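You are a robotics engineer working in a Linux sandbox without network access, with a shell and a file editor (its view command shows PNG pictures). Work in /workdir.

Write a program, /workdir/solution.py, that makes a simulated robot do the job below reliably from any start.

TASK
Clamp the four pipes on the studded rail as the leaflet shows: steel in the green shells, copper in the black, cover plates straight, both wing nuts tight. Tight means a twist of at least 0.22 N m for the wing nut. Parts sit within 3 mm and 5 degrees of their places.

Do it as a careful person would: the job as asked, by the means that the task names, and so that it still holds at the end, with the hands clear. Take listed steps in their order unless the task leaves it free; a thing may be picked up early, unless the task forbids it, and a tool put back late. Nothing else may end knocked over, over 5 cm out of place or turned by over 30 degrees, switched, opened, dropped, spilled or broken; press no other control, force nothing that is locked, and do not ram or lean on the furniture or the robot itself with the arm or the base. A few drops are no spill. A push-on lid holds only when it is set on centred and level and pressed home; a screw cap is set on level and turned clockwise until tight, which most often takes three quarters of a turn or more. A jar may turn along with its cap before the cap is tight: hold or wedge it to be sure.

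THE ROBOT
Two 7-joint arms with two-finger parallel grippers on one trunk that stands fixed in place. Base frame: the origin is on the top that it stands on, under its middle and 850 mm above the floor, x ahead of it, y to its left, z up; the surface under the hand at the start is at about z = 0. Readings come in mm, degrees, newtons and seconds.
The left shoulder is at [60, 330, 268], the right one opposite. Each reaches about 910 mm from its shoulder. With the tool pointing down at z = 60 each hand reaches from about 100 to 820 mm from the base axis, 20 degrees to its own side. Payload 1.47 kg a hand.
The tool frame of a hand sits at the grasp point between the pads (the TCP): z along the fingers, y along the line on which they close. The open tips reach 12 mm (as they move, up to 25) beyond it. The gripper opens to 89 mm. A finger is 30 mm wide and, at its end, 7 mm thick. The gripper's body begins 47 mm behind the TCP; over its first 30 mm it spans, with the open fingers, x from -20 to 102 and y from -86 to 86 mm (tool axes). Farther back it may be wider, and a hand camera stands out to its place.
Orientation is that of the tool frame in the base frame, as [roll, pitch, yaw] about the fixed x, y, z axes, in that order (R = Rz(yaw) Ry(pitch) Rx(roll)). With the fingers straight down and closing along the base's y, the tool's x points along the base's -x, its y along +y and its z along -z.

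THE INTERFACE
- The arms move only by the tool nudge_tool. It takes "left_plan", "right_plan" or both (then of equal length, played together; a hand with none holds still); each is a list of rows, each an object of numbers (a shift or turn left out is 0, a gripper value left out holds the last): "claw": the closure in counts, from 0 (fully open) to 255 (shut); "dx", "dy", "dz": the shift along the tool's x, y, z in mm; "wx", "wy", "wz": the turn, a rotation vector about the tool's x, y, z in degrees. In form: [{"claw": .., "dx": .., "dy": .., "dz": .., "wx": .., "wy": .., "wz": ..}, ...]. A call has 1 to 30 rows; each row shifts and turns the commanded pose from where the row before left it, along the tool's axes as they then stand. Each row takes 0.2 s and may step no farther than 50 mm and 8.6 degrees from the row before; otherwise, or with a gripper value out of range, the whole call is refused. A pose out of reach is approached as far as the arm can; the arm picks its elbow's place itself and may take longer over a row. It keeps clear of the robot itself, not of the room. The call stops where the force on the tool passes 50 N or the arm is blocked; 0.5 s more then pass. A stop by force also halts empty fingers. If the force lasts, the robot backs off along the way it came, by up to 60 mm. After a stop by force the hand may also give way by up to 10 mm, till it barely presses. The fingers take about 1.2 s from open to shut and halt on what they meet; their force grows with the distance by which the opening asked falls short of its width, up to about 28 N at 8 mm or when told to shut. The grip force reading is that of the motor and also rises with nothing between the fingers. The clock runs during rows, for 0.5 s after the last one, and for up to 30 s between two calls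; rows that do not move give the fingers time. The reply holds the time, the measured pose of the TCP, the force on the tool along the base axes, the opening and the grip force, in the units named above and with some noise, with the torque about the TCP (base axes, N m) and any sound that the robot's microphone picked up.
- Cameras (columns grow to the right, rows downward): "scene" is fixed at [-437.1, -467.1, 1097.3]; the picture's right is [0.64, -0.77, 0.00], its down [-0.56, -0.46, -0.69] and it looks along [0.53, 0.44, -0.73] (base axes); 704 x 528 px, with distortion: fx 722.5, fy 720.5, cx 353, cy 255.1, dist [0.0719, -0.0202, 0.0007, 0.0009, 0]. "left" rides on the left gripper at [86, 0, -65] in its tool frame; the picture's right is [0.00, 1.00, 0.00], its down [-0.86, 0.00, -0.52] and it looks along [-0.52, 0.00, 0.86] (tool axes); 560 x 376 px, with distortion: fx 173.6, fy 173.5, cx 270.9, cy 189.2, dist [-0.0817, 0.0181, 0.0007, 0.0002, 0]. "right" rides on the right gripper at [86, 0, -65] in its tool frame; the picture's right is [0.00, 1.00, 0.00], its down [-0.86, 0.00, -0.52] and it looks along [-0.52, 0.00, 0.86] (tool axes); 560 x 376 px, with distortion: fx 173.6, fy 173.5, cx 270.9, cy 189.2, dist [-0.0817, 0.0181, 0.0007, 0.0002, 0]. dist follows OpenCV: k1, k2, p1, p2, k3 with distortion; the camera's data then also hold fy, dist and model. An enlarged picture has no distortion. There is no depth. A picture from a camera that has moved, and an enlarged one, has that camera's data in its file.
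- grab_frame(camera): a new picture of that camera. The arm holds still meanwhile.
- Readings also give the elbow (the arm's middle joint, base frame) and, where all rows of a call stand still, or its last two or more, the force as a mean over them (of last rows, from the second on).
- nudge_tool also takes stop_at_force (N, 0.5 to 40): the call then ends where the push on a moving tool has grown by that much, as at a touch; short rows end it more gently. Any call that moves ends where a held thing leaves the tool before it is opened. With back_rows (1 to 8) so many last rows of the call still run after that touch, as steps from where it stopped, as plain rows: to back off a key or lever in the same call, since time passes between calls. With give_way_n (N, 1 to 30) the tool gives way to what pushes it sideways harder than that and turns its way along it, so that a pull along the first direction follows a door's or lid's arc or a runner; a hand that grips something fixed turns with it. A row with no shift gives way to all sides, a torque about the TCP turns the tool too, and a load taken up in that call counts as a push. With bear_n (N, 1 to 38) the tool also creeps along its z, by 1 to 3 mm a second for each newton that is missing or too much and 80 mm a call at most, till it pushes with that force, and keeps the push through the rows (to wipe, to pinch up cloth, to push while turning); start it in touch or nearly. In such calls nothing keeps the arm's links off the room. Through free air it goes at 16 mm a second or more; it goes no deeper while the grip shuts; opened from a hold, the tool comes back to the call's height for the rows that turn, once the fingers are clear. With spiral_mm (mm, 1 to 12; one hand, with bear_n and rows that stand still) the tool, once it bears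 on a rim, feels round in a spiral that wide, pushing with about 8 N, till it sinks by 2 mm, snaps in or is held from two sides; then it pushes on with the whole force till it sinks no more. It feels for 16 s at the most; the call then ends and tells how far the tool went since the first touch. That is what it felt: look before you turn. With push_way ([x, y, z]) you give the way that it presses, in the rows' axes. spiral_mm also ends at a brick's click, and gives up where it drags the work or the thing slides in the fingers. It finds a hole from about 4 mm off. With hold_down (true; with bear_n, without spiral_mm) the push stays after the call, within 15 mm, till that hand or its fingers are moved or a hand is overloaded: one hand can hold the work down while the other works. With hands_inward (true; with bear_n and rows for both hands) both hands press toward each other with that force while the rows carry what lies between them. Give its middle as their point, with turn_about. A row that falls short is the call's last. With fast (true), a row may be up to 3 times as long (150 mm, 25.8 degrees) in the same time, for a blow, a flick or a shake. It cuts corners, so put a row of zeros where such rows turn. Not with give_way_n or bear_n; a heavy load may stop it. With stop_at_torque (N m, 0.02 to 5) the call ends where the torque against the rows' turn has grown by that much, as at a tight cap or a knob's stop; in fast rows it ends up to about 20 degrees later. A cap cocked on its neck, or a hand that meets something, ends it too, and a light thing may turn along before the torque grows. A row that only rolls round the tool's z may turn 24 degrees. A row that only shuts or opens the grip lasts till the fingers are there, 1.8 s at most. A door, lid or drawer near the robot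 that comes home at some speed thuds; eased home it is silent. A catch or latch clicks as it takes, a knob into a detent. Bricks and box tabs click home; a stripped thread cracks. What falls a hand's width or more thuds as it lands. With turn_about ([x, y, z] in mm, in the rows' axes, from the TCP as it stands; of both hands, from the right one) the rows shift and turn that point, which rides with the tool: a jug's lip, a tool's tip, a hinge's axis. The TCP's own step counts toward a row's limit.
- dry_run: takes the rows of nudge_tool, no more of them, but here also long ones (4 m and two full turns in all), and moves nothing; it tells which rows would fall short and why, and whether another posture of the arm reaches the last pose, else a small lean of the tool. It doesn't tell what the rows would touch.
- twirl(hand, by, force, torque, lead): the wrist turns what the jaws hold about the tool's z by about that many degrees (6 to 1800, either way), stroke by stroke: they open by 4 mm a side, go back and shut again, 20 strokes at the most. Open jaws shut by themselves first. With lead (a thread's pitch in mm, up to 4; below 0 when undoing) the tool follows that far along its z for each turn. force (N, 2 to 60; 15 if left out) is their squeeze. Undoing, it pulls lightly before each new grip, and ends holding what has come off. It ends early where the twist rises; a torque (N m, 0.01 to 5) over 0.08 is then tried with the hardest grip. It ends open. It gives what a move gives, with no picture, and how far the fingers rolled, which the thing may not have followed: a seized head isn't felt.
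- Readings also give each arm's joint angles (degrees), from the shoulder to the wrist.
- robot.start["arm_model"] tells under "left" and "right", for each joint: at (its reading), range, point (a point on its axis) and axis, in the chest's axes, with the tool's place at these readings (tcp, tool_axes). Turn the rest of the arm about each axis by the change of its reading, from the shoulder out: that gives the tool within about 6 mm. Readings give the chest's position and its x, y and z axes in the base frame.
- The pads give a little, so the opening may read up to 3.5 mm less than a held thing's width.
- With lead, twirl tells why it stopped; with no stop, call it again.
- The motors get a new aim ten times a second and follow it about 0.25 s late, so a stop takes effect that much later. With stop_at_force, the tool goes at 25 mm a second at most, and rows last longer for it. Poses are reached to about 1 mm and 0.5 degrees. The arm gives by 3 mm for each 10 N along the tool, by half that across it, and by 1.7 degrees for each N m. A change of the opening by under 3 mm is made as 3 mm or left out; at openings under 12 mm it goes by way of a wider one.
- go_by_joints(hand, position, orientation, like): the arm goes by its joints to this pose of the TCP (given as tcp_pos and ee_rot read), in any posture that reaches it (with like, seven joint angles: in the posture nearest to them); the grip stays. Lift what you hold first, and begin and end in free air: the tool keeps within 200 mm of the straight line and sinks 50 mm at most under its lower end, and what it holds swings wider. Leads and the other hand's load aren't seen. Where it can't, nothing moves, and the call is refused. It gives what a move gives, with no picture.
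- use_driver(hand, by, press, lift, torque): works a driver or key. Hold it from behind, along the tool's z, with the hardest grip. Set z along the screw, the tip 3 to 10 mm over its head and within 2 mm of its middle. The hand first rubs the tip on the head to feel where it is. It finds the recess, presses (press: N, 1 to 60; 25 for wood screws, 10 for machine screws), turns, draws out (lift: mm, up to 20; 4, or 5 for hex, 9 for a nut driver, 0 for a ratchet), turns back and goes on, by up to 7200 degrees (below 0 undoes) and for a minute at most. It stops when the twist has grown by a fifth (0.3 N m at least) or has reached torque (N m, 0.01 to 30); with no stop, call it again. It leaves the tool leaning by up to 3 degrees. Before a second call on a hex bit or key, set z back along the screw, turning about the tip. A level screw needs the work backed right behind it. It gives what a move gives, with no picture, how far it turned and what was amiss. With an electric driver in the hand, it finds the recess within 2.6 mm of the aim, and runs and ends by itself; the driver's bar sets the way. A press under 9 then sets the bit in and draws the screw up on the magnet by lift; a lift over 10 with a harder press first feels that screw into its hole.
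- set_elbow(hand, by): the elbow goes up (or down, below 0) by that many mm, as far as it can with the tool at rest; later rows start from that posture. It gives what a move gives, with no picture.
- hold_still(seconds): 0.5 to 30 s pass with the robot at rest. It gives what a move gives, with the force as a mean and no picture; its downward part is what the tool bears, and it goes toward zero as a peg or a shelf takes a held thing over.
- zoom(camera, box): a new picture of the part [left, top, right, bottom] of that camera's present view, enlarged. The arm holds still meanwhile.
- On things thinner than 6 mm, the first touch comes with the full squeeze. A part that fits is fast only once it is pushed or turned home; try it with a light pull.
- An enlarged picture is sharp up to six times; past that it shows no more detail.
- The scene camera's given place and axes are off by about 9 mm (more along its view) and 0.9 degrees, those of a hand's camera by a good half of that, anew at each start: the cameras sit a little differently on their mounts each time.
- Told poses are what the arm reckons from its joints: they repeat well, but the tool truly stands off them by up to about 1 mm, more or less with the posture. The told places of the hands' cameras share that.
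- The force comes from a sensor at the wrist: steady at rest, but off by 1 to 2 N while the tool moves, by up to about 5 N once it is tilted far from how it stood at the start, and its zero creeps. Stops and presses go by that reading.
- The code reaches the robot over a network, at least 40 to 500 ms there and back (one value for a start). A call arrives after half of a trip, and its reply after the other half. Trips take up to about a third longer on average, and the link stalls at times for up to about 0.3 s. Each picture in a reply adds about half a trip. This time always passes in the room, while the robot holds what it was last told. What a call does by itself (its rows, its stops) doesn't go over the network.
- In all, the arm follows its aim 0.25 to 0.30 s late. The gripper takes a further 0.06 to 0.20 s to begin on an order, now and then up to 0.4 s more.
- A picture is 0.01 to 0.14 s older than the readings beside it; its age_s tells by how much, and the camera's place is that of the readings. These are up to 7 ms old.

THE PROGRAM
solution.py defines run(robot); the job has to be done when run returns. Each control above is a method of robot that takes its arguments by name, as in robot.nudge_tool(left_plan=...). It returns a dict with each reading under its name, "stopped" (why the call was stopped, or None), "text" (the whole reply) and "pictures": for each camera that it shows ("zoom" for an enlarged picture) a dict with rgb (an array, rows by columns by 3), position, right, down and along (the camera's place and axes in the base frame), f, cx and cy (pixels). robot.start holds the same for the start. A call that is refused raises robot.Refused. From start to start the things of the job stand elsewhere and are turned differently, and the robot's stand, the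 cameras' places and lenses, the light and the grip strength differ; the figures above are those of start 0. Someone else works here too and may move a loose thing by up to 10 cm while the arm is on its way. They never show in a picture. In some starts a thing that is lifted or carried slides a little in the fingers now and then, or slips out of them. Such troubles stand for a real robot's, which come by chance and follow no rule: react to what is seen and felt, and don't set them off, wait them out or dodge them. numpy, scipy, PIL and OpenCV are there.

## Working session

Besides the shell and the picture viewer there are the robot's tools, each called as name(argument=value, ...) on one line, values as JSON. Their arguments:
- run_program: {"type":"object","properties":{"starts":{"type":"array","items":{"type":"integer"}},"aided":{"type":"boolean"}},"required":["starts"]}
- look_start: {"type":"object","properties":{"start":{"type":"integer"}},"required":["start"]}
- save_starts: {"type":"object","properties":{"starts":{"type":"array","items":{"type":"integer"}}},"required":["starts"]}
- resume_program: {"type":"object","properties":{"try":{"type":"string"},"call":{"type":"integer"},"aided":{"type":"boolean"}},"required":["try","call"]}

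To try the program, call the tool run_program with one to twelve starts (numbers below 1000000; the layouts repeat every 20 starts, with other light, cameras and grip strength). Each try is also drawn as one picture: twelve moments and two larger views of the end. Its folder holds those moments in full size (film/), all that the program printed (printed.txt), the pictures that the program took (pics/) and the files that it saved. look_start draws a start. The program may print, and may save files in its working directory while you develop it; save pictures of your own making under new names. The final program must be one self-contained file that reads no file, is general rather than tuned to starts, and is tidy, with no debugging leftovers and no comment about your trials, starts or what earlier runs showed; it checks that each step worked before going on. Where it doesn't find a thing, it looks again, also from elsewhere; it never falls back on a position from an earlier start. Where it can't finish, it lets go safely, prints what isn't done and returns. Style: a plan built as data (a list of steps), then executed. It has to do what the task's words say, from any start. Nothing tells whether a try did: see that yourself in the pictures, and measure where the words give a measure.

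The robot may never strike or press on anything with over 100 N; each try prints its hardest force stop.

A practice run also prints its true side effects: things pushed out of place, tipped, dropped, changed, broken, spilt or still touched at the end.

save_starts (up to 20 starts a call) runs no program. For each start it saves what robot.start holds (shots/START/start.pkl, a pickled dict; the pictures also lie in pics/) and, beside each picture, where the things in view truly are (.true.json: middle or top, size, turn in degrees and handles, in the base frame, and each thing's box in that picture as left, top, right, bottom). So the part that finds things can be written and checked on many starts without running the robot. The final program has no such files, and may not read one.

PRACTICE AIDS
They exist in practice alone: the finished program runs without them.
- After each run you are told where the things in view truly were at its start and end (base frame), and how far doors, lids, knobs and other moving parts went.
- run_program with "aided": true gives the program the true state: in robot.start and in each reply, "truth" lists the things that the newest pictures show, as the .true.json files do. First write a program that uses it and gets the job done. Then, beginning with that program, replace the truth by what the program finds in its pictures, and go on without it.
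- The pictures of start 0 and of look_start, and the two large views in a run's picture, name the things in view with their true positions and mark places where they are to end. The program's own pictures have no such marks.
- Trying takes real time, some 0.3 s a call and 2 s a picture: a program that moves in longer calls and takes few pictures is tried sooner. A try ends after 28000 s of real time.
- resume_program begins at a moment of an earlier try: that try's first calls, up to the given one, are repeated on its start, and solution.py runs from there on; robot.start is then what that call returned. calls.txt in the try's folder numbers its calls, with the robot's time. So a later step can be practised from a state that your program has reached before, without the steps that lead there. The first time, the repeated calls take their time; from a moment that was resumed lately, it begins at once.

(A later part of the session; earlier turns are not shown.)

```bash
cd /workdir; ls; wc -l solution.py src/*; cat src/*.py | cmp - solution.py && echo same; diff -r src bak/src_055 && echo samebak
```

```text
bak
dev
pics
runs
shots
solution.py
src
start0
v
  2305 solution.py
    93 src/a_head.py
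   122 src/b_arm.py
   282 src/c_shapes.py
   297 src/d_hand.py
   161 src/e1_view.py
   155 src/e2_fit.py
   275 src/e3_find.py
   153 src/e4_setup.py
   332 src/f_choose.py
   274 src/g_handle.py
   161 src/h_job.py
  4610 total
same
samebak
```

```bash
cd /workdir; cat src/h_job.py
```

```text
# ---------------------------------------------------------------- the job

def choose_part(cell, step):
    """The part that is easiest to bring to a step's place, and the carry, pull or push that comes next for it."""
    kind, goals = step.kind, step.goals(cell)
    if cell.count(kind) < kind.count:
        survey(cell, [kind], cell.last_seen.get(kind))
    parts = sorted((part for part in cell.parts if part.kind is kind and not part.placed),
                   key=lambda part: (part.pose[2, 3] < SEAT, round(overturn(part.pose, goals) / 45), part.pose[1, 3]))
    parts = [part for part in parts if overturn(part.pose, goals) < overturn(parts[0].pose, goals) + 100]
    for part in parts:
        if carry := plan_carry(cell, part, goals):
            return part, carry
    for part in parts:
        if part.pose[2, 3] < SEAT and (rake := plan_rake(cell, part)):
            return part, rake
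    for part in parts:
        cell.lose(part)
    raise Impasse(f'no {kind.name} can be taken' if parts else f'no {kind.name} is to be found')


def let_go(cell, hand):
    """Puts what a hand holds back where it came from, else on a free spot, else on whatever is under it."""
    part, origin = hand.load, hand.load_origin
    elsewhere = [laid(part.kind, shift(*spot - origin[:3, 3]) @ origin, BOARD_TOP) for spot in free_spots(cell, part)]
    hand.retreat(shift(z=headroom(part.kind, part.pose)) @ hand.aim)
    for goal in [origin] * int(origin[2, 3] < SEAT and hand.load_seen is not None) + elsewhere:
        with contextlib.suppress(Trouble):
            if hand.load_seen is not None:
                put_down(cell, hand, goal)
            else:
                hand.travel(way_down(part.kind, goal, inverse(hand.load_pose)))
                break
        if not hand.load:
            return
    any(hand.feel(shift(z=-100) @ hand.aim) for _ in range(5))
    release(hand)
    cell.lose(part)


def recover(cell):
    """Empties the hands and brings them into the clear."""
    for hand in cell.hands:
        with contextlib.suppress(Trouble):
            if hand.load:
                let_go(cell, hand)
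            if finger_room(cell.solids(), hand.pose[None], [hand.gap])[0] < 10:
                hand.open(max(hand.gap, 20))
                hand.retreat(hand.aim @ shift(z=-LIFT))


def shift_part(cell, part, move):
    """Pushes, draws or carries a part to a better place on the bench."""
    if isinstance(move, Rake):
        rake_out(cell, part, move)
    elif isinstance(move, Tug):
        tug_out(cell, part, move)
    else:
        part.shunned.append(move.grip)
        take(cell, part, move)
        put_down(cell, move.hand, move.goal, move.setting)
    part.shunned.clear()


def shut_in(cell, part, steps):
    """Whether a part would be out of reach with all that these steps mount on the rail."""
    present = cell.parts
    cell.parts = present + [Part(step.kind, cell.rail @ step.place) for step in steps]
    within_reach = could_be_taken(cell, part, np.zeros(3))
    cell.parts = present
    return not within_reach


def draw_out(cell, attempts=12):
    """Brings the parts that would be out of reach later into the open, while there is still a pipe to rake with."""
    steps = [step for step in PLAN if isinstance(step, Step)]
    goals = {step.kind: step.goals(cell) for step in steps if step.kind in (BLACK, PLATE, NUT)}
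    for _ in range(attempts):
        for kind in goals:
            survey(cell, [kind], cell.last_seen.get(kind))
        loose = [part for part in cell.parts if part.kind in goals and part.pose[2, 3] < SEAT]
        if not (part := next((part for part in loose if shut_in(cell, part, steps)), None)):
            return
        try:
            move = plan_stop(cell, part, goals[part.kind]) or plan_rake(cell, part)
            shift_part(cell, part, move) if move else cell.lose(part)
        except Trouble as trouble:
            print(f'drawing out: {trouble}')
            recover(cell)


@dataclass
class Chore:
    """A step that prepares others."""
    words: str
    carry_out: object


@dataclass
class Step:
    """A step that mounts one part."""
    words: str
    kind: Kind
    place: np.ndarray       # in the rail's frame
    mount: object = lay_on

    def goals(self, cell):
        turns = [turn(z=yaw) for yaw in range(0, 360, 45)] if self.kind is NUT else self.kind.twins
        return [cell.rail @ self.place @ twin for twin in turns]

    def carry_out(self, cell, attempts=20):
        done, impasses = sum(part.placed for part in cell.parts), 0
        for _ in range(attempts):
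            try:
                part, move = choose_part(cell, self)
                if isinstance(move, Carry) and move.final:
                    part.shunned.append(move.grip)
                    take(cell, part, move)
                    move.goal = move.hand.bias @ move.goal
                    bring(move.hand, move.goal, move.setting)
                    return self.mount(cell, move, self.place)
                shift_part(cell, part, move)
            except Trouble as trouble:
                print(f'{self.words}: {trouble}')
                recover(cell)
                impasses += isinstance(trouble, Impasse)
                if impasses > 3 or sum(part.placed for part in cell.parts) > done:
                    raise
                if isinstance(trouble, Misfit):
                    find_rail(cell, move.hand)
        raise Trouble('every attempt failed')


STUDS, FLIPPED, ALONG_RAIL = (('left', STUD_Y), ('right', -STUD_Y)), turn(x=180), turn(z=90)
PLAN = [
    Chore('board, rail and parts found', get_ready),
    *[Step(f'green shell, grooves up, on the {stud} stud', GREEN, shift(0, y, 125)) for stud, y in STUDS],
    *[Step(f'{which} steel pipe', STEEL, shift(x, 0, 134.1) @ ALONG_RAIL) for which, x in (('far', 24), ('near', -24))],
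    *[Step(f'green shell, grooves down, on the {stud} stud', GREEN, shift(0, y, 143.1) @ FLIPPED) for stud, y in STUDS],
    *[Step(f'black shell, grooves up, on the {stud} stud', BLACK, shift(0, y, 159.2)) for stud, y in STUDS],
    Chore('parts drawn out of tight places', draw_out),
    *[Step(f'{which} copper pipe', COPPER, shift(x, 0, 166.4) @ ALONG_RAIL) for which, x in (('far', 20), ('near', -20))],
    *[Step(f'black shell, grooves down, on the {stud} stud', BLACK, shift(0, y, 173.7) @ FLIPPED) for stud, y in STUDS],
    *[Step(f'cover plate on the {stud} stud', PLATE, shift(0, y, 183.3)) for stud, y in STUDS],
    *[Step(f'wing nut tight on the {stud} stud', NUT, shift(0, y, 196.3), screw_on) for stud, y in STUDS],
]


def run(robot):
    cell, to_do = Cell(robot), list(PLAN)
    try:
        while to_do:
            to_do[0].carry_out(cell)
            print(f'Done: {to_do.pop(0).words}')
    except Trouble as trouble:
        print(f'Stopped: {trouble}. Not done: {"; ".join(step.words for step in to_do)}.')
    for hand in cell.hands:
        with contextlib.suppress(Trouble):
            hand.park()
```

```bash
cd /workdir; cat src/g_handle.py
```

```text
# ---------------------------------------------------------------- taking and putting

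def look_at(hand, part, margin):
    return snap(hand, apply(part.pose, part.kind.shape.corners), margin)


def nearest_twin(kind, pose, like):
    return min((pose @ twin for twin in kind.twins), key=lambda twin: apart(twin, like)[1])


def fit_on_rail(cell, view, part, pose):
    """The fit of a part near a level pose on the rail."""
    kind, solids = part.kind, [solid for other in cell.parts if other is not part for solid in other.solids()]
    if kind.is_pipe:
        return fit_pipe(view, kind, pose, solids, 20, 1.5)
    fits = [fit_part(view, kind, pose @ turn(z=yaw), solids, [2, 2, 0.01, 0.01, 0.01, 5], [3, 2, 1.2, 0.8, 0.6]) for yaw in (0, 9, -9)]
    return max(fits, key=lambda fit: fit.evidence)


def remeasure(cell, hand, part, radius):
    """Measures a part anew from where the hand is; it is lost if it does not show within the radius."""
    kind, view = part.kind, look_at(hand, part, radius + 8)
    if part.pose[2, 3] > SEAT:
        fit = fit_on_rail(cell, view, part, part.pose)
    else:
        fit = identify(cell, view, kind, part.pose[:3, 3], radius, part.pose, part)
    if fit.quality > kind.least:
        part.pose = nearest_twin(kind, fit.pose, part.pose)
    elif kind.is_pipe or part.pose[2, 3] < SEAT:       # what is on a stud cannot have left it
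        cell.lose(part)
        raise Trouble(f'the {kind.name} is not where it was')


def grasp(hand, part, grip):
    """Goes in along the fingers and shuts them on the part."""
    tool, opening = part.pose @ grip.pose, hand.gap
    short, narrow = (1.5, max(grip.width - 3.7, 1.5)) if grip.final else (5, 3)      # any hold will do to lay a nut elsewhere
    hand.approach(tool @ shift(z=-30))
    if not hand.feel(tool, 5) or apart(hand.pose, tool)[0] < short:
        hand.shut()
        if narrow < hand.gap < grip.width + short + 0.5:
            x, _, z, _, pitch, _ = untwist(inverse(hand.pose) @ tool)
            hand.load, hand.load_pose = part, twist([x, 0, z, 0, pitch, 0]) @ inverse(grip.pose)
            return
        hand.open(opening)
    hand.retreat(tool @ shift(z=-HOVER))
    raise Trouble(f'the fingers did not get hold of the {part.kind.name}')


def seen_in_hand(hand, slides=()):
    """The load's pose in the tool's frame, as the camera shows it; a slide (down, and tipped) has to fit clearly better than none."""
    part, pose = hand.load, hand.pose @ hand.load_pose
    if part.kind.is_pipe:
        return hand.load_pose
    view = snap(hand, apply(pose, part.kind.shape.corners), 12)
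    guesses = [nudged(pose, [0, 0, down, 0, tipped, 0], hand.pose) for down, tipped in ((0, 0), *slides)]
    fits = [fit_part(view, part.kind, guess, [], [3, 0.3, 2, 0.5, 5, 1], [4, 3, 2, 1.2, 0.8, 0.6], hand.pose) for guess in guesses]
    return inverse(hand.pose) @ max(fits, key=lambda fit: fit.quality + 0.14 * (fit is fits[0])).pose


def take(cell, part, carry, lift=None):
    hand, grip, planned = carry.hand, carry.grip, part.pose
    hand.open(carry.opening)
    hand.travel(way_in(planned @ grip.pose), carry.taking)
    remeasure(cell, hand, part, 12)
    room = finger_room(cell.solids(part), (part.pose @ grip.pose)[None], [hand.gap, grip.width])[0]
    if max(apart(planned, part.pose)) > 9 or room < -0.5:
        raise Trouble(f'the {part.kind.name} needs another grip')
    grasp(hand, part, grip)
    hand.load_origin, hand.load_seen = part.pose, seen_in_hand(hand)
    hand.retreat(shift(z=lift or headroom(part.kind, part.pose)) @ hand.aim)


def bring(hand, goal, like):
    """Carries the load to above a goal, and allows for its sliding in the fingers on the way."""
    kind = hand.load.kind
    hand.travel(way_down(kind, goal, inverse(hand.load_pose)), like)
    seen = seen_in_hand(hand, ((4, 0), (4, 7), (4, -7)))
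    distance, degrees = apart(hand.load_seen, seen)
    if distance > 1 or degrees > 1.5:
        hand.load_pose, hand.load_seen = seen @ inverse(hand.load_seen) @ hand.load_pose, seen


def lower(hand, goal, start=12.0):
    """Lets the load down to a goal until it touches; a nut stays just short of that, or it may spring out."""
    tool = goal @ inverse(hand.load_pose)
    hand.approach(shift(z=start) @ tool)
    hand.feel(shift(z=0.5 if hand.load.kind is NUT else -2.5) @ tool, 3, 2)


def release(hand):
    """Opens a little, and draws back to where the camera sees the part."""
    rise, start = headroom(hand.load.kind, hand.load.pose), hand.aim
    hand.open(openings(hand.gap)[1])
    if start[2, 2] > -0.99:
        hand.retreat(start @ shift(z=-30))
    hand.retreat(shift(z=start[2, 3] + rise - hand.aim[2, 3]) @ hand.aim)


def put_down(cell, hand, goal, like=None):
    """Sets the load on the bench."""
    part = hand.load
    bring(hand, goal, like)
    lower(hand, goal)
    release(hand)
    part.pose = goal
    remeasure(cell, hand, part, 20)


def tug_out(cell, pipe, tug):
    """Draws a pipe along by its end; it is then looked for anew."""
    hand, way = tug.hand, (tug.goal - pipe.pose)[:3, 3] * (1, 1, 0)
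    cell.pushes.append((pipe.pose[:3, 3], way))
    take(cell, pipe, tug, TUG_LIFT)
    hand.feel(shift(*way) @ hand.aim, 8)
    hand.feel(shift(z=-LIFT) @ hand.aim, 3, 2)
    release(hand)
    cell.lose(pipe)


def rake_out(cell, part, rake):
    """Pushes a part to where it can be taken; unless the camera has it close by, it is then looked for anew."""
    hand, poker, planned = rake.hand, rake.poker, part.pose
    watched = not (poker.pipe or part.kind.is_pipe)
    take(cell, poker.pipe, poker.fetch) if poker.pipe else hand.open(30)
    hand.travel(rake.poses()[:1], rake.posture)
    if watched:
        remeasure(cell, hand, part, 12)
        if apart(planned, part.pose)[0] > 4:
            raise Trouble(f'the {part.kind.name} needs another push')
    if not poker.pipe:
        hand.shut()
    cell.pushes.append((part.pose[:3, 3], rake.way))
    hand.approach(rake.pose(back=20))
    if not hand.feel(rake.pose(), 3, 3) or apart(hand.pose, rake.start)[0] < 2.5:
        hand.feel(rake.pose(1), 6)
        part.pose = shift(*0.6 * (hand.pose - rake.start)[:3, 3]) @ part.pose
        hand.retreat(shift(*-3 * unit(rake.way)) @ hand.aim)
    hand.retreat(hand.aim @ shift(*-poker.hover * poker.end[:3, 2]))
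    if not watched:
        cell.lose(part)
    put_down(cell, hand, hand.load_origin, poker.fetch.taking) if poker.pipe else hand.open(50)
    if watched:
        remeasure(cell, hand, part, 15 + 0.6 * np.linalg.norm(rake.way))


# ---------------------------------------------------------------- mounting

PITCH, SNUG, TIGHT = 1.25, 0.13, 0.37       # the thread's pitch, and torques in N m
THREAD_START = 6.0, 8.0     # between these heights above its seat a nut is when its thread has just taken


def above(hand, goal):
    """How high the load is above its goal."""
    return (hand.pose @ hand.load_pose)[2, 3] - goal[2, 3]


def pecks(hand, goal):
    """Sets the load on the stud's tip, at its goal and then round it; yields how far the stud goes into its hole."""
    rim = STUD_TIP - goal[2, 3] + hand.load.kind.shape.half[2]
    for x, y in [(0, 0), *arc(0, 0, 1.6, count=7), *arc(0, 0, 3.2, count=13)]:
        hand.glide(shift(x, y, rim + 4) @ goal @ inverse(hand.load_pose))
        hand.press(4, [{}] * 13, give_way_n=1.5)
        yield rim - above(hand, goal)
        hand.retreat(shift(z=rim + 4 - above(hand, goal)) @ hand.aim)


def rail_in(cell, view):
    return fit_rail(cell, [view], view.hand.bias @ cell.rail, [2, 2, 0.01, 0.01, 0.01, 1], [4, 3, 2, 1.2, 0.8, 0.6]).pose


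def measure_mounted(cell, hand, part):
    """The poses of a part and of the rail, as one view shows both, so that the camera's errors cancel."""
    points = apply(part.pose, part.kind.shape.corners)
    if part.kind.is_pipe:
        points = np.vstack([part.pose[:3, 3], points[(points - part.pose[:3, 3]) @ hand.pose[:3, 0] > 0]])
    view = snap(hand, points, 25)
    fit = fit_on_rail(cell, view, part, part.pose)
    if fit.quality < 0.6 * part.kind.least:
        raise Trouble(f'the {part.kind.name} does not show in its place')
    rail = rail_in(cell, view)
    distance, degrees = apart(rail, hand.bias @ cell.rail)
    if distance > 2.5 or degrees > 1:
        find_rail(cell, hand)
        rail = rail_in(cell, view)
    return fit.pose, rail


def make_sure(cell, hand, part, grip, place):
    """Checks that a part sits in its place, and sets it right if it does not."""
    for leeway in (1.2, 1.5, 1.8, 2.2):
        part.pose, rail = measure_mounted(cell, hand, part)
        goal = nearest_twin(part.kind, rail @ place, part.pose)
        distance, degrees = apart(part.pose, goal)
        along = abs((inverse(goal) @ part.pose)[0, 3])
        if distance < 3 and degrees < 2.5 and (along < leeway or not part.kind.is_pipe):
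            part.pose, part.placed = cell.rail @ place, True
            return
        grip = min((other for _, other, _ in usable_grips(cell, part)), key=lambda other: sum(apart(other.pose, grip.pose)), default=grip)
        hand.open(openings(grip.width)[1])
        hand.travel(way_in(part.pose @ grip.pose))
        grasp(hand, part, grip)
        hand.glide(shift(z=1.5) @ hand.aim)
        lower(hand, goal, 1.5)
        release(hand)
        part.pose = goal
    raise Trouble(f'the {part.kind.name} does not stay in its place')


def lay_on(cell, carry, place):
    """Mounts the shell, pipe or plate that is held, giving way to whatever guides it."""
    hand, goal = carry.hand, carry.goal
    part = hand.load
    if part.kind.is_pipe:
        hand.approach(shift(z=12) @ goal @ inverse(hand.load_pose))
        hand.press(6, [{}] * 13, give_way_n=1.5)
    elif any(depth > 4 for depth in pecks(hand, goal)):
        for _ in range(3):
            if (height := above(hand, goal) - part.kind.overreach) > 2.5:
                hand.press(4, [{}] * min(30, 5 + int(height / 1.5)), give_way_n=1.5)
    lowest, highest = (-9, 9) if part.kind.is_pipe else (-3, 5 + part.kind.overreach)     # a pipe's height in the fingers is not seen
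    if not lowest < above(hand, goal) < highest:
        raise Misfit(f'the {part.kind.name} did not come to its seat')
    aside = part.pose[:2, 3] - goal[:2, 3]
    release(hand)
    part.pose = shift(*aside) @ goal
    make_sure(cell, hand, part, carry.grip, place)


def start_thread(hand, goal):
    """Turns the nut onto its stud until it holds a light pull, and gives its pose then."""
    nut = hand.load
    for depth in pecks(hand, goal):
        if depth < 1:
            continue
        first, down = nut.pose, -UP @ hand.aim[:3, :3]
        hand.press(5, [row(spin=7.5 * down)] * 24, give_way_n=1.5, turn_about=hand.load_pose[:3, 3].tolist())
        last = nut.pose
        hand.press(3, [{}] * 5, UP, give_way_n=1.5)
        if above(hand, last) < 2.5:
            height = np.clip(last[2, 3] - goal[2, 3], *THREAD_START)
            return shift(*(first + last)[:2, 3] / 2 - goal[:2, 3], height) @ goal @ turn(z=180)
        hand.nudge([row(spin=-7.5 * down)] * 24)
    raise Misfit('the thread did not take')


def screw_on(cell, carry, place):
    """Mounts the nut that is held, half a turn at a time, and tightens it."""
    hand, nut, grip = carry.hand, carry.hand.load, carry.grip.pose
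    nut.pose, nut.placed = start_thread(hand, carry.goal), True
    turned, torque = 180.0, 0.0
    while torque < TIGHT:
        if turned > 172:
            hand.open(50)
            hand.nudge([{'wz': -22.5}] * 8)
            nut.pose, turned, idle, snug = nut.pose @ turn(z=180), turned - 180, hand.read('wrist_torque')[2], torque > SNUG / 2
            hand.glide(shift(z=1) @ nut.pose @ grip)
            hand.shut()
        start = hand.pose
        if snug:
            hand.nudge([{'wz': 2.5}] * 2 + [{}] * 2)
        else:
            snug = hand.nudge([{'wz': 12, 'dz': PITCH / 30}] * 15, stop_at_torque=SNUG)
        degrees = (untwist(inverse(start) @ hand.pose)[5] + 90) % 360 - 90
        nut.pose, turned = nut.pose @ twist([0, 0, -PITCH * degrees / 360, 0, 0, -degrees]), turned + degrees
        torque = hand.read('wrist_torque')[2] - idle
        if nut.pose[2, 3] < carry.goal[2, 3] - 3:
            raise Trouble('the wing nut does not get tight')
    hand.open(50)
    hand.retreat(shift(z=HOVER) @ hand.aim)
    if nut.pose[2, 3] > carry.goal[2, 3] + 3:
        raise Trouble('the wing nut jams above its seat')
```

```bash
cd /workdir; cat src/a_head.py src/d_hand.py
```

```text
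"""Clamps four pipes on the studded rail, in the order of the leaflet.

The hand cameras find every part by fitting its shape to the picture. Each grip and
each path is checked against a model of the bench before the arm moves, and each
placed part is measured before the next one is fetched. The job itself is PLAN, at
the end of the file. Lengths are in mm, angles in degrees, poses 4 x 4 matrices.
"""
import contextlib
import heapq
import itertools
from dataclasses import dataclass, field

import cv2
import numpy as np
from scipy.spatial.transform import Rotation


class Trouble(Exception):
    """A step did not go as it should."""


class Misfit(Trouble):
    """A part does not go on where the rail was last found."""


class Impasse(Trouble):
    """No part is known that could be taken for a step."""


class Refusal(Trouble):
    """The robot declined a call, and nothing moved."""


# ---------------------------------------------------------------- poses

def shift(x=0.0, y=0.0, z=0.0):
    pose = np.eye(4)
    pose[:3, 3] = x, y, z
    return pose


def twist(six):
    """The pose given by a shift and a rotation vector."""
    pose = shift(*six[:3])
    pose[:3, :3] = cv2.Rodrigues(np.radians(np.array(six[3:], float)))[0]
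    return pose


def turn(x=0.0, y=0.0, z=0.0):
    return twist([0, 0, 0, x, y, z])


def untwist(pose):
    return np.r_[pose[:3, 3], Rotation.from_matrix(pose[:3, :3]).as_rotvec(degrees=True)]


def inverse(pose):
    back = np.eye(4)
    back[:3, :3] = pose[:3, :3].T
    back[:3, 3] = -pose[:3, 3] @ pose[:3, :3]
    return back


def apply(pose, points):
    """Points carried by a pose, or by each of a stack of poses."""
    moved = np.asarray(points, float) @ np.swapaxes(pose[..., :3, :3], -1, -2)
    return moved + (pose[..., None, :3, 3] if pose.ndim > 2 else pose[:3, 3])


def apart(a, b):
    """The distance and the angle between two poses."""
    six = untwist(inverse(a) @ b)
    return np.linalg.norm(six[:3]), np.linalg.norm(six[3:])


def angle(a, b):
    return np.degrees(np.arccos(np.clip(np.dot(unit(a), unit(b)), -1, 1)))


def unit(vectors):
    vectors = np.asarray(vectors, float)
    return vectors / (np.linalg.norm(vectors, axis=-1, keepdims=True) + 1e-12)


def aligning(a, b):
    """The smallest turn that takes direction a to direction b."""
    return turn(*unit(np.cross(a, b)) * angle(a, b))


UP = np.array([0.0, 0.0, 1.0])
DOWN = turn(y=180)      # the tool pointing down, its camera toward -x
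CAMERA = shift(86, 0, -65) @ turn(y=-31.24) @ turn(z=90)      # the hand camera in the tool's frame, as built
HOVER, LIFT = 65.0, 45.0        # how far the tool stands off before it takes a part, and how far it lifts it


# ---------------------------------------------------------------- arms

GAPS, CLAWS = [0, 4, 7.9, 18.8, 30, 37, 54.1, 71.9, 88.8], [255, 245, 230, 200, 170, 150, 100, 50, 0]
WIDE_OPEN = GAPS[-1]
JOINT_WEIGHTS = np.array([1.0, 1.0, 0.8, 0.8, 0.6, 0.6, 0.35])
USUAL_POSTURE = np.array([0.0, -20.0, 0.0, 120.0, 0.0, 80.0, 0.0])
SCATTER = np.random.default_rng(0).normal(0, 1, (32, 7))
PARKED = np.array([56.0, -36.0, -50.0, 98.0, -27.0, 105.0, 0.0])
SELF_MARGIN = 26.0      # nearer to itself than this, the robot swerves or stalls
FIXED_BY_HABIT = np.array([0.2, 0.4, 0.4, 0.2, 0.5, 0.3, 0.0])


def between(a, b, count):
    """Poses on the straight way from a to b, without a itself."""
    six = untwist(inverse(a) @ b)
    return [a @ twist(six * (i + 1) / count) for i in range(count)]


def row(way=(0, 0, 0), spin=(0, 0, 0)):
    return dict(zip(('dx', 'dy', 'dz', 'wx', 'wy', 'wz'), map(float, (*way, *spin))))


class Cell:
    """The robot and what it knows of the bench."""

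    def __init__(self, robot):
        self.robot, self.reading = robot, robot.start
        self.random = np.random.default_rng(0)
        self.board, self.rail, self.parts = None, None, []
        self.last_seen = {}     # for a kind, where one of its parts went missing
        self.eyes = {}          # for a spot on the bench, from where it was last looked at
        self.pushes = []        # from where and which way parts have been pushed
        self.hands = [Hand(self, side) for side in ('right', 'left')]

    def call(self, control, **arguments):
        try:
            reply = getattr(self.robot, control)(**arguments)
        except self.robot.Refused as refusal:
            raise Refusal(f'{control} was refused: {refusal}') from refusal
        if 'left_tcp_pos' in reply:
            self.reading = reply
        return reply

    def count(self, kind):
        return sum(part.kind is kind for part in self.parts)

    def lose(self, part):
        self.parts.remove(part)
        self.last_seen[part.kind] = np.r_[part.pose[:2, 3], BOARD_TOP]

    def screens(self, *without):
        """What may hide a part: the tall things on the bench, and the parts that are not carried."""
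        if self.board is None:
            return ROBOT_FEET + UNSEEN
        absent = [*without, *(hand.load for hand in self.hands)]
        return (ROBOT_FEET + moved(self.board, TALL_FIXTURE) + moved(self.rail, RAIL_SOLIDS)
                + [solid for part in self.parts if part not in absent for solid in part.solids()])

    def solids(self, without=None):
        """All that stands on the bench."""
        return [TABLE] + ([] if self.board is None else moved(self.board, FLAT_FIXTURE)) + self.screens(without)

    def robot_solids(self):
        """The mast and the arms up to their wrists, roughly."""
        balls = [np.c_[hand.chain.balls(hand.joints[None])[0][0], hand.chain.ball_radius][:-5] for hand in self.hands]
        return [(shift(*ball[:3]), np.full(3, 0.85 * ball[3])) for ball in np.vstack([*balls, MAST_BALLS])]

    def ground(self, points):
        """The height of what lies under each point."""
        local = apply(inverse(self.board), points)[..., :2]
        return np.max([(pose[2, 3] + half[2]) * (np.abs(local - pose[:2, 3]) < half[:2] - 2).all(-1) for pose, half in SUPPORTS], 0)


class Hand:
    """An arm with its gripper."""

    def __init__(self, cell, side):
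        self.cell, self.side = cell, side
        start = cell.robot.start
        self.chain = Chain(start['arm_model'][side], shift(*start['chest position']), side == 'left')
        self.aim, self.camera = self.pose, CAMERA
        self.bias = np.eye(4)       # how this arm finds the rail, compared with the right one
        self.load, self.load_pose = None, None      # the part in the fingers, and its pose in the tool's frame
        self.load_origin, self.load_seen = None, None       # where it was taken, and how it last showed; None once it has turned

    def read(self, name):
        return np.array(self.cell.reading[f'{self.side}_{name}'], float)

    @property
    def pose(self):
        pose = shift(*self.read('tcp_pos'))
        pose[:3, :3] = Rotation.from_euler('xyz', self.read('ee_rot'), degrees=True).as_matrix()
        return pose

    @property
    def joints(self):
        return self.read('joint angles')

    @property
    def gap(self):
        return float(self.read('finger_gap'))

    @property
    def other(self):
        return next(hand for hand in self.cell.hands if hand is not self)

    def body(self):
        """The gripper and its load as balls in the tool's frame."""
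        balls = gripper_balls(self.gap)
        if self.load:
            carried = self.load.kind.balls
            balls = np.vstack([balls, np.c_[apply(self.load_pose, carried[:, :3]), carried[:, 3]]])
        return balls

    def balls(self, joints, body):
        """The arm and a body on its tool, for each posture, as centres and radii."""
        arm, tools = self.chain.balls(joints)
        return np.concatenate([arm, apply(tools, body[:, :3])], 1), np.r_[self.chain.ball_radius, body[:, 3]]

    def room(self, joints, body, other_joints=PARKED, without=None):
        """For each posture, how much room the arm has from the bench, and from the mast, the other arm and itself."""
        centres, radii = self.balls(joints, body)
        its_centres, its_radii = self.other.balls(other_joints[None], self.other.body())
        link = np.r_[self.chain.ball_link, np.full(len(body), 7)]
        moving, far, near = link > 1, link > 4, link < 3
        robot = np.min([distance_between_balls(centres, radii, its_centres[0], its_radii),
                        distance_between_balls(centres[:, moving], radii[moving], MAST_BALLS[:, :3], MAST_BALLS[:, 3]),
                        distance_between_balls(centres[:, far], radii[far], centres[:, near], radii[near])], 0)
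        bench = (distance_to_boxes(centres[:, moving], self.cell.solids(without)) - radii[moving]).min(1)
        return bench, robot - SELF_MARGIN

    def postures(self, poses, body, margin=0.0, like=None, without=None):
        """Costs and postures at the first pose from which the tool can go on through the others, best first."""
        like = self.joints if like is None else like
        seeds = np.vstack([like, PARKED, self.joints + 30 * SCATTER[:10], USUAL_POSTURE + 45 * SCATTER])
        first, able = self.chain.solve(poses[0], seeds)
        first = joints = first[able & (self.chain.slack(first) > 8)]
        worst = np.full(len(first), 50.0)
        for pose in poses:
            if not len(first):
                return []
            following, able = self.chain.solve(pose, joints)
            bench, robot = self.room(following, body, without=without)
            ease = np.minimum(robot - margin / 2, 2 * self.chain.slack(following) - 16)
            able &= (np.abs(following - joints).max(1) < 60) & (ease > 0) & (bench > margin)
            first, joints, worst = first[able], following[able], np.minimum(worst, ease)[able]
        cost = (np.linalg.norm((first - like) * JOINT_WEIGHTS, axis=1) / 2 + 3000 / (worst + 8)
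                + np.linalg.norm((first - USUAL_POSTURE) * FIXED_BY_HABIT, axis=1))
        found = []
        for i in np.argsort(cost):
            if all(np.abs(first[i] - joints).max() > 12 for _, joints in found):
                found.append((cost[i], first[i]))
        return found

    def route(self, goal, margin):
        """Postures that lead to the goal along free, straight ways in the joints; None if none is found."""
        body, nodes, known = self.body(), [self.joints, goal], {}
        ends = np.minimum(np.min(self.room(np.array(nodes), body, self.other.joints), 0) - 1, margin)
        end_points = self.chain.balls(np.array(nodes))[1][:, :3, 3]

        def free(joints):
            away = np.linalg.norm(self.chain.balls(joints)[1][:, None, :3, 3] - end_points, axis=2)
            return np.min(self.room(joints, body, self.other.joints), 0) > np.minimum((ends + 0.15 * away).min(1), margin)

        def way_is_free(i, j):
            if (i, j) not in known:
                count = int(np.abs((nodes[i] - nodes[j]) * JOINT_WEIGHTS).max() / 1.5) + 3
                known[i, j] = known[j, i] = free(np.linspace(nodes[i], nodes[j], count)).all()
            return known[i, j]

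        for spread in (None, 0, 50, 80, 120, 200):
            if spread is not None:
                extra = self.way_points(nodes[0], goal, spread)
                nodes += list(extra[free(extra)]) if len(extra) else []
            lengths = np.linalg.norm((np.array(nodes)[:, None] - np.array(nodes)) * JOINT_WEIGHTS, axis=2) + 15
            queue, reached = [(0.0, 0.0, [0])], set()
            while queue:
                _, length, path = heapq.heappop(queue)
                if path[-1] in reached or (len(path) > 1 and not way_is_free(*path[-2:])):
                    continue
                if path[-1] == 1:
                    return [nodes[i] for i in path]
                reached.add(path[-1])
                for i in set(range(len(nodes))) - reached:
                    total = length + lengths[path[-1], i]
                    heapq.heappush(queue, (total + lengths[i, 1] * (i != 1), total, path + [i]))
        return None

    def way_points(self, start, goal, spread):
        """Postures between two others, with the tool raised, and scattered by so many mm."""
        found, random = [], self.cell.random
        for share, rise in itertools.product((0, 0, 0.33, 0.67, 1, 1), (20, 70, 160, 280)):
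            seed = start + share * (goal - start) + random.normal(0, spread / 8, 7)
            joints, able = self.chain.solve(shift(*random.normal(0, spread, 2), rise) @ self.chain.tool(seed), [seed], 10)
            found += list(joints[able & (self.chain.slack(joints) > 8)])
        return np.unique(found, axis=0)

    def travel(self, poses, like=None):
        """Goes through free air to the first pose, in a posture that suits the others too."""
        self.other.park()
        self.go_to([joints for _, joints in self.postures(poses, gripper_balls(self.gap), like=like)[:4]])

    def park(self):
        if np.abs(self.joints - PARKED).max() > 10:
            self.go_to([PARKED])

    def go_to(self, postures):
        """Takes up the first of these postures to which there is a free way."""
        for margin, joints in itertools.product((18.0, 6.0), postures):
            if way := self.route(joints, margin):
                for start, end in zip(way, way[1:]):
                    self.swing(start, end)
                return
        raise Trouble(f'the {self.side} arm finds no free way')

    def swing(self, start, end):
        """Goes straight in the joints, in stages that keep the tool near its own straight line and that the robot accepts."""
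        points, goal = self.chain.balls(np.linspace(start, end, 9))[1][:, :3, 3], self.chain.tool(end)
        bulge = np.linalg.norm(points - np.linspace(points[0], points[-1], 9), axis=1).max()
        if bulge < 120 and points[:, 2].min() > points[[0, -1], 2].min() - 30:
            with contextlib.suppress(Refusal):
                angles = Rotation.from_matrix(goal[:3, :3]).as_euler('xyz', degrees=True)
                return self.arrive(self.move('go_by_joints', hand=self.side, position=goal[:3, 3].tolist(),
                                             orientation=angles.tolist(), like=end.tolist()), goal)
        if np.abs(end - start).max() < 20:
            return self.glide(goal)
        self.swing(start, (start + end) / 2)
        self.swing((start + end) / 2, end)

    def move(self, control, **arguments):
        """Makes a move, tells why it stopped, if it did, and minds that the load is still held."""
        gap = self.gap
        stopped = self.cell.call(control, **arguments)['stopped']
        self.aim = self.pose
        if part := self.load:
            part.pose = self.pose @ self.load_pose
            if 'left the tool' in str(stopped) or self.gap < max(gap - 6, gap / 2):
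                self.cell.call('hold_still', seconds=1.5)
                self.load_seen = None
                if self.gap > 1.5:
                    raise Trouble(f'the {part.kind.name} has turned in the fingers')
                self.load = None
                self.cell.lose(part)
                raise Trouble(f'the {part.kind.name} slipped out of the fingers')
        return stopped

    def arrive(self, stopped, goal):
        distance, degrees = apart(goal, self.pose)
        if stopped or distance > 4 or degrees > 3:
            raise Trouble(f'the {self.side} arm did not get there: {stopped or "it fell short"}')
        self.aim = goal

    def nudge(self, rows, **options):
        return self.move('nudge_tool', **{f'{self.side}_plan': rows}, **options)

    def rows(self, goal, step):
        distance, degrees = apart(self.aim, goal)
        poses = [self.aim] + between(self.aim, goal, int(np.clip(max(distance / step, degrees / 7), 0, 29)) + 1)
        return [row(*np.split(untwist(inverse(a) @ b), 2)) for a, b in zip(poses, poses[1:])]

    def glide(self, goal, step=25.0):
        """Goes straight to a pose."""
        self.arrive(self.nudge(self.rows(goal, step)), goal)

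    def approach(self, goal):
        """Goes straight to a pose that is near to things, ready to stop at a touch."""
        self.arrive(self.nudge(self.rows(goal, 5), stop_at_force=7), goal)

    def retreat(self, goal):
        """Goes straight toward a pose in free air, as far as the arm can."""
        self.nudge(self.rows(goal, 20))

    def feel(self, goal, force=4.0, step=4.0):
        """Goes slowly toward a pose, and tells whether a touch ended the way."""
        touched = bool(self.nudge(self.rows(goal, step), stop_at_force=force))
        if not touched:
            self.aim = goal
        return touched

    def press(self, force, rows, way=-UP, **options):
        """Bears down, or another way, through these rows."""
        return self.nudge(rows, bear_n=force, push_way=(way @ self.aim[:3, :3]).tolist(), **options)

    def claw(self, closure):
        aim = self.aim
        if not self.nudge([{'claw': closure}]):
            self.aim = aim

    def open(self, gap):
        self.load = None
        if abs(gap - self.gap) > 2:
            self.claw(round(float(np.interp(gap, GAPS, CLAWS))))

    def shut(self):
        self.claw(255)
```

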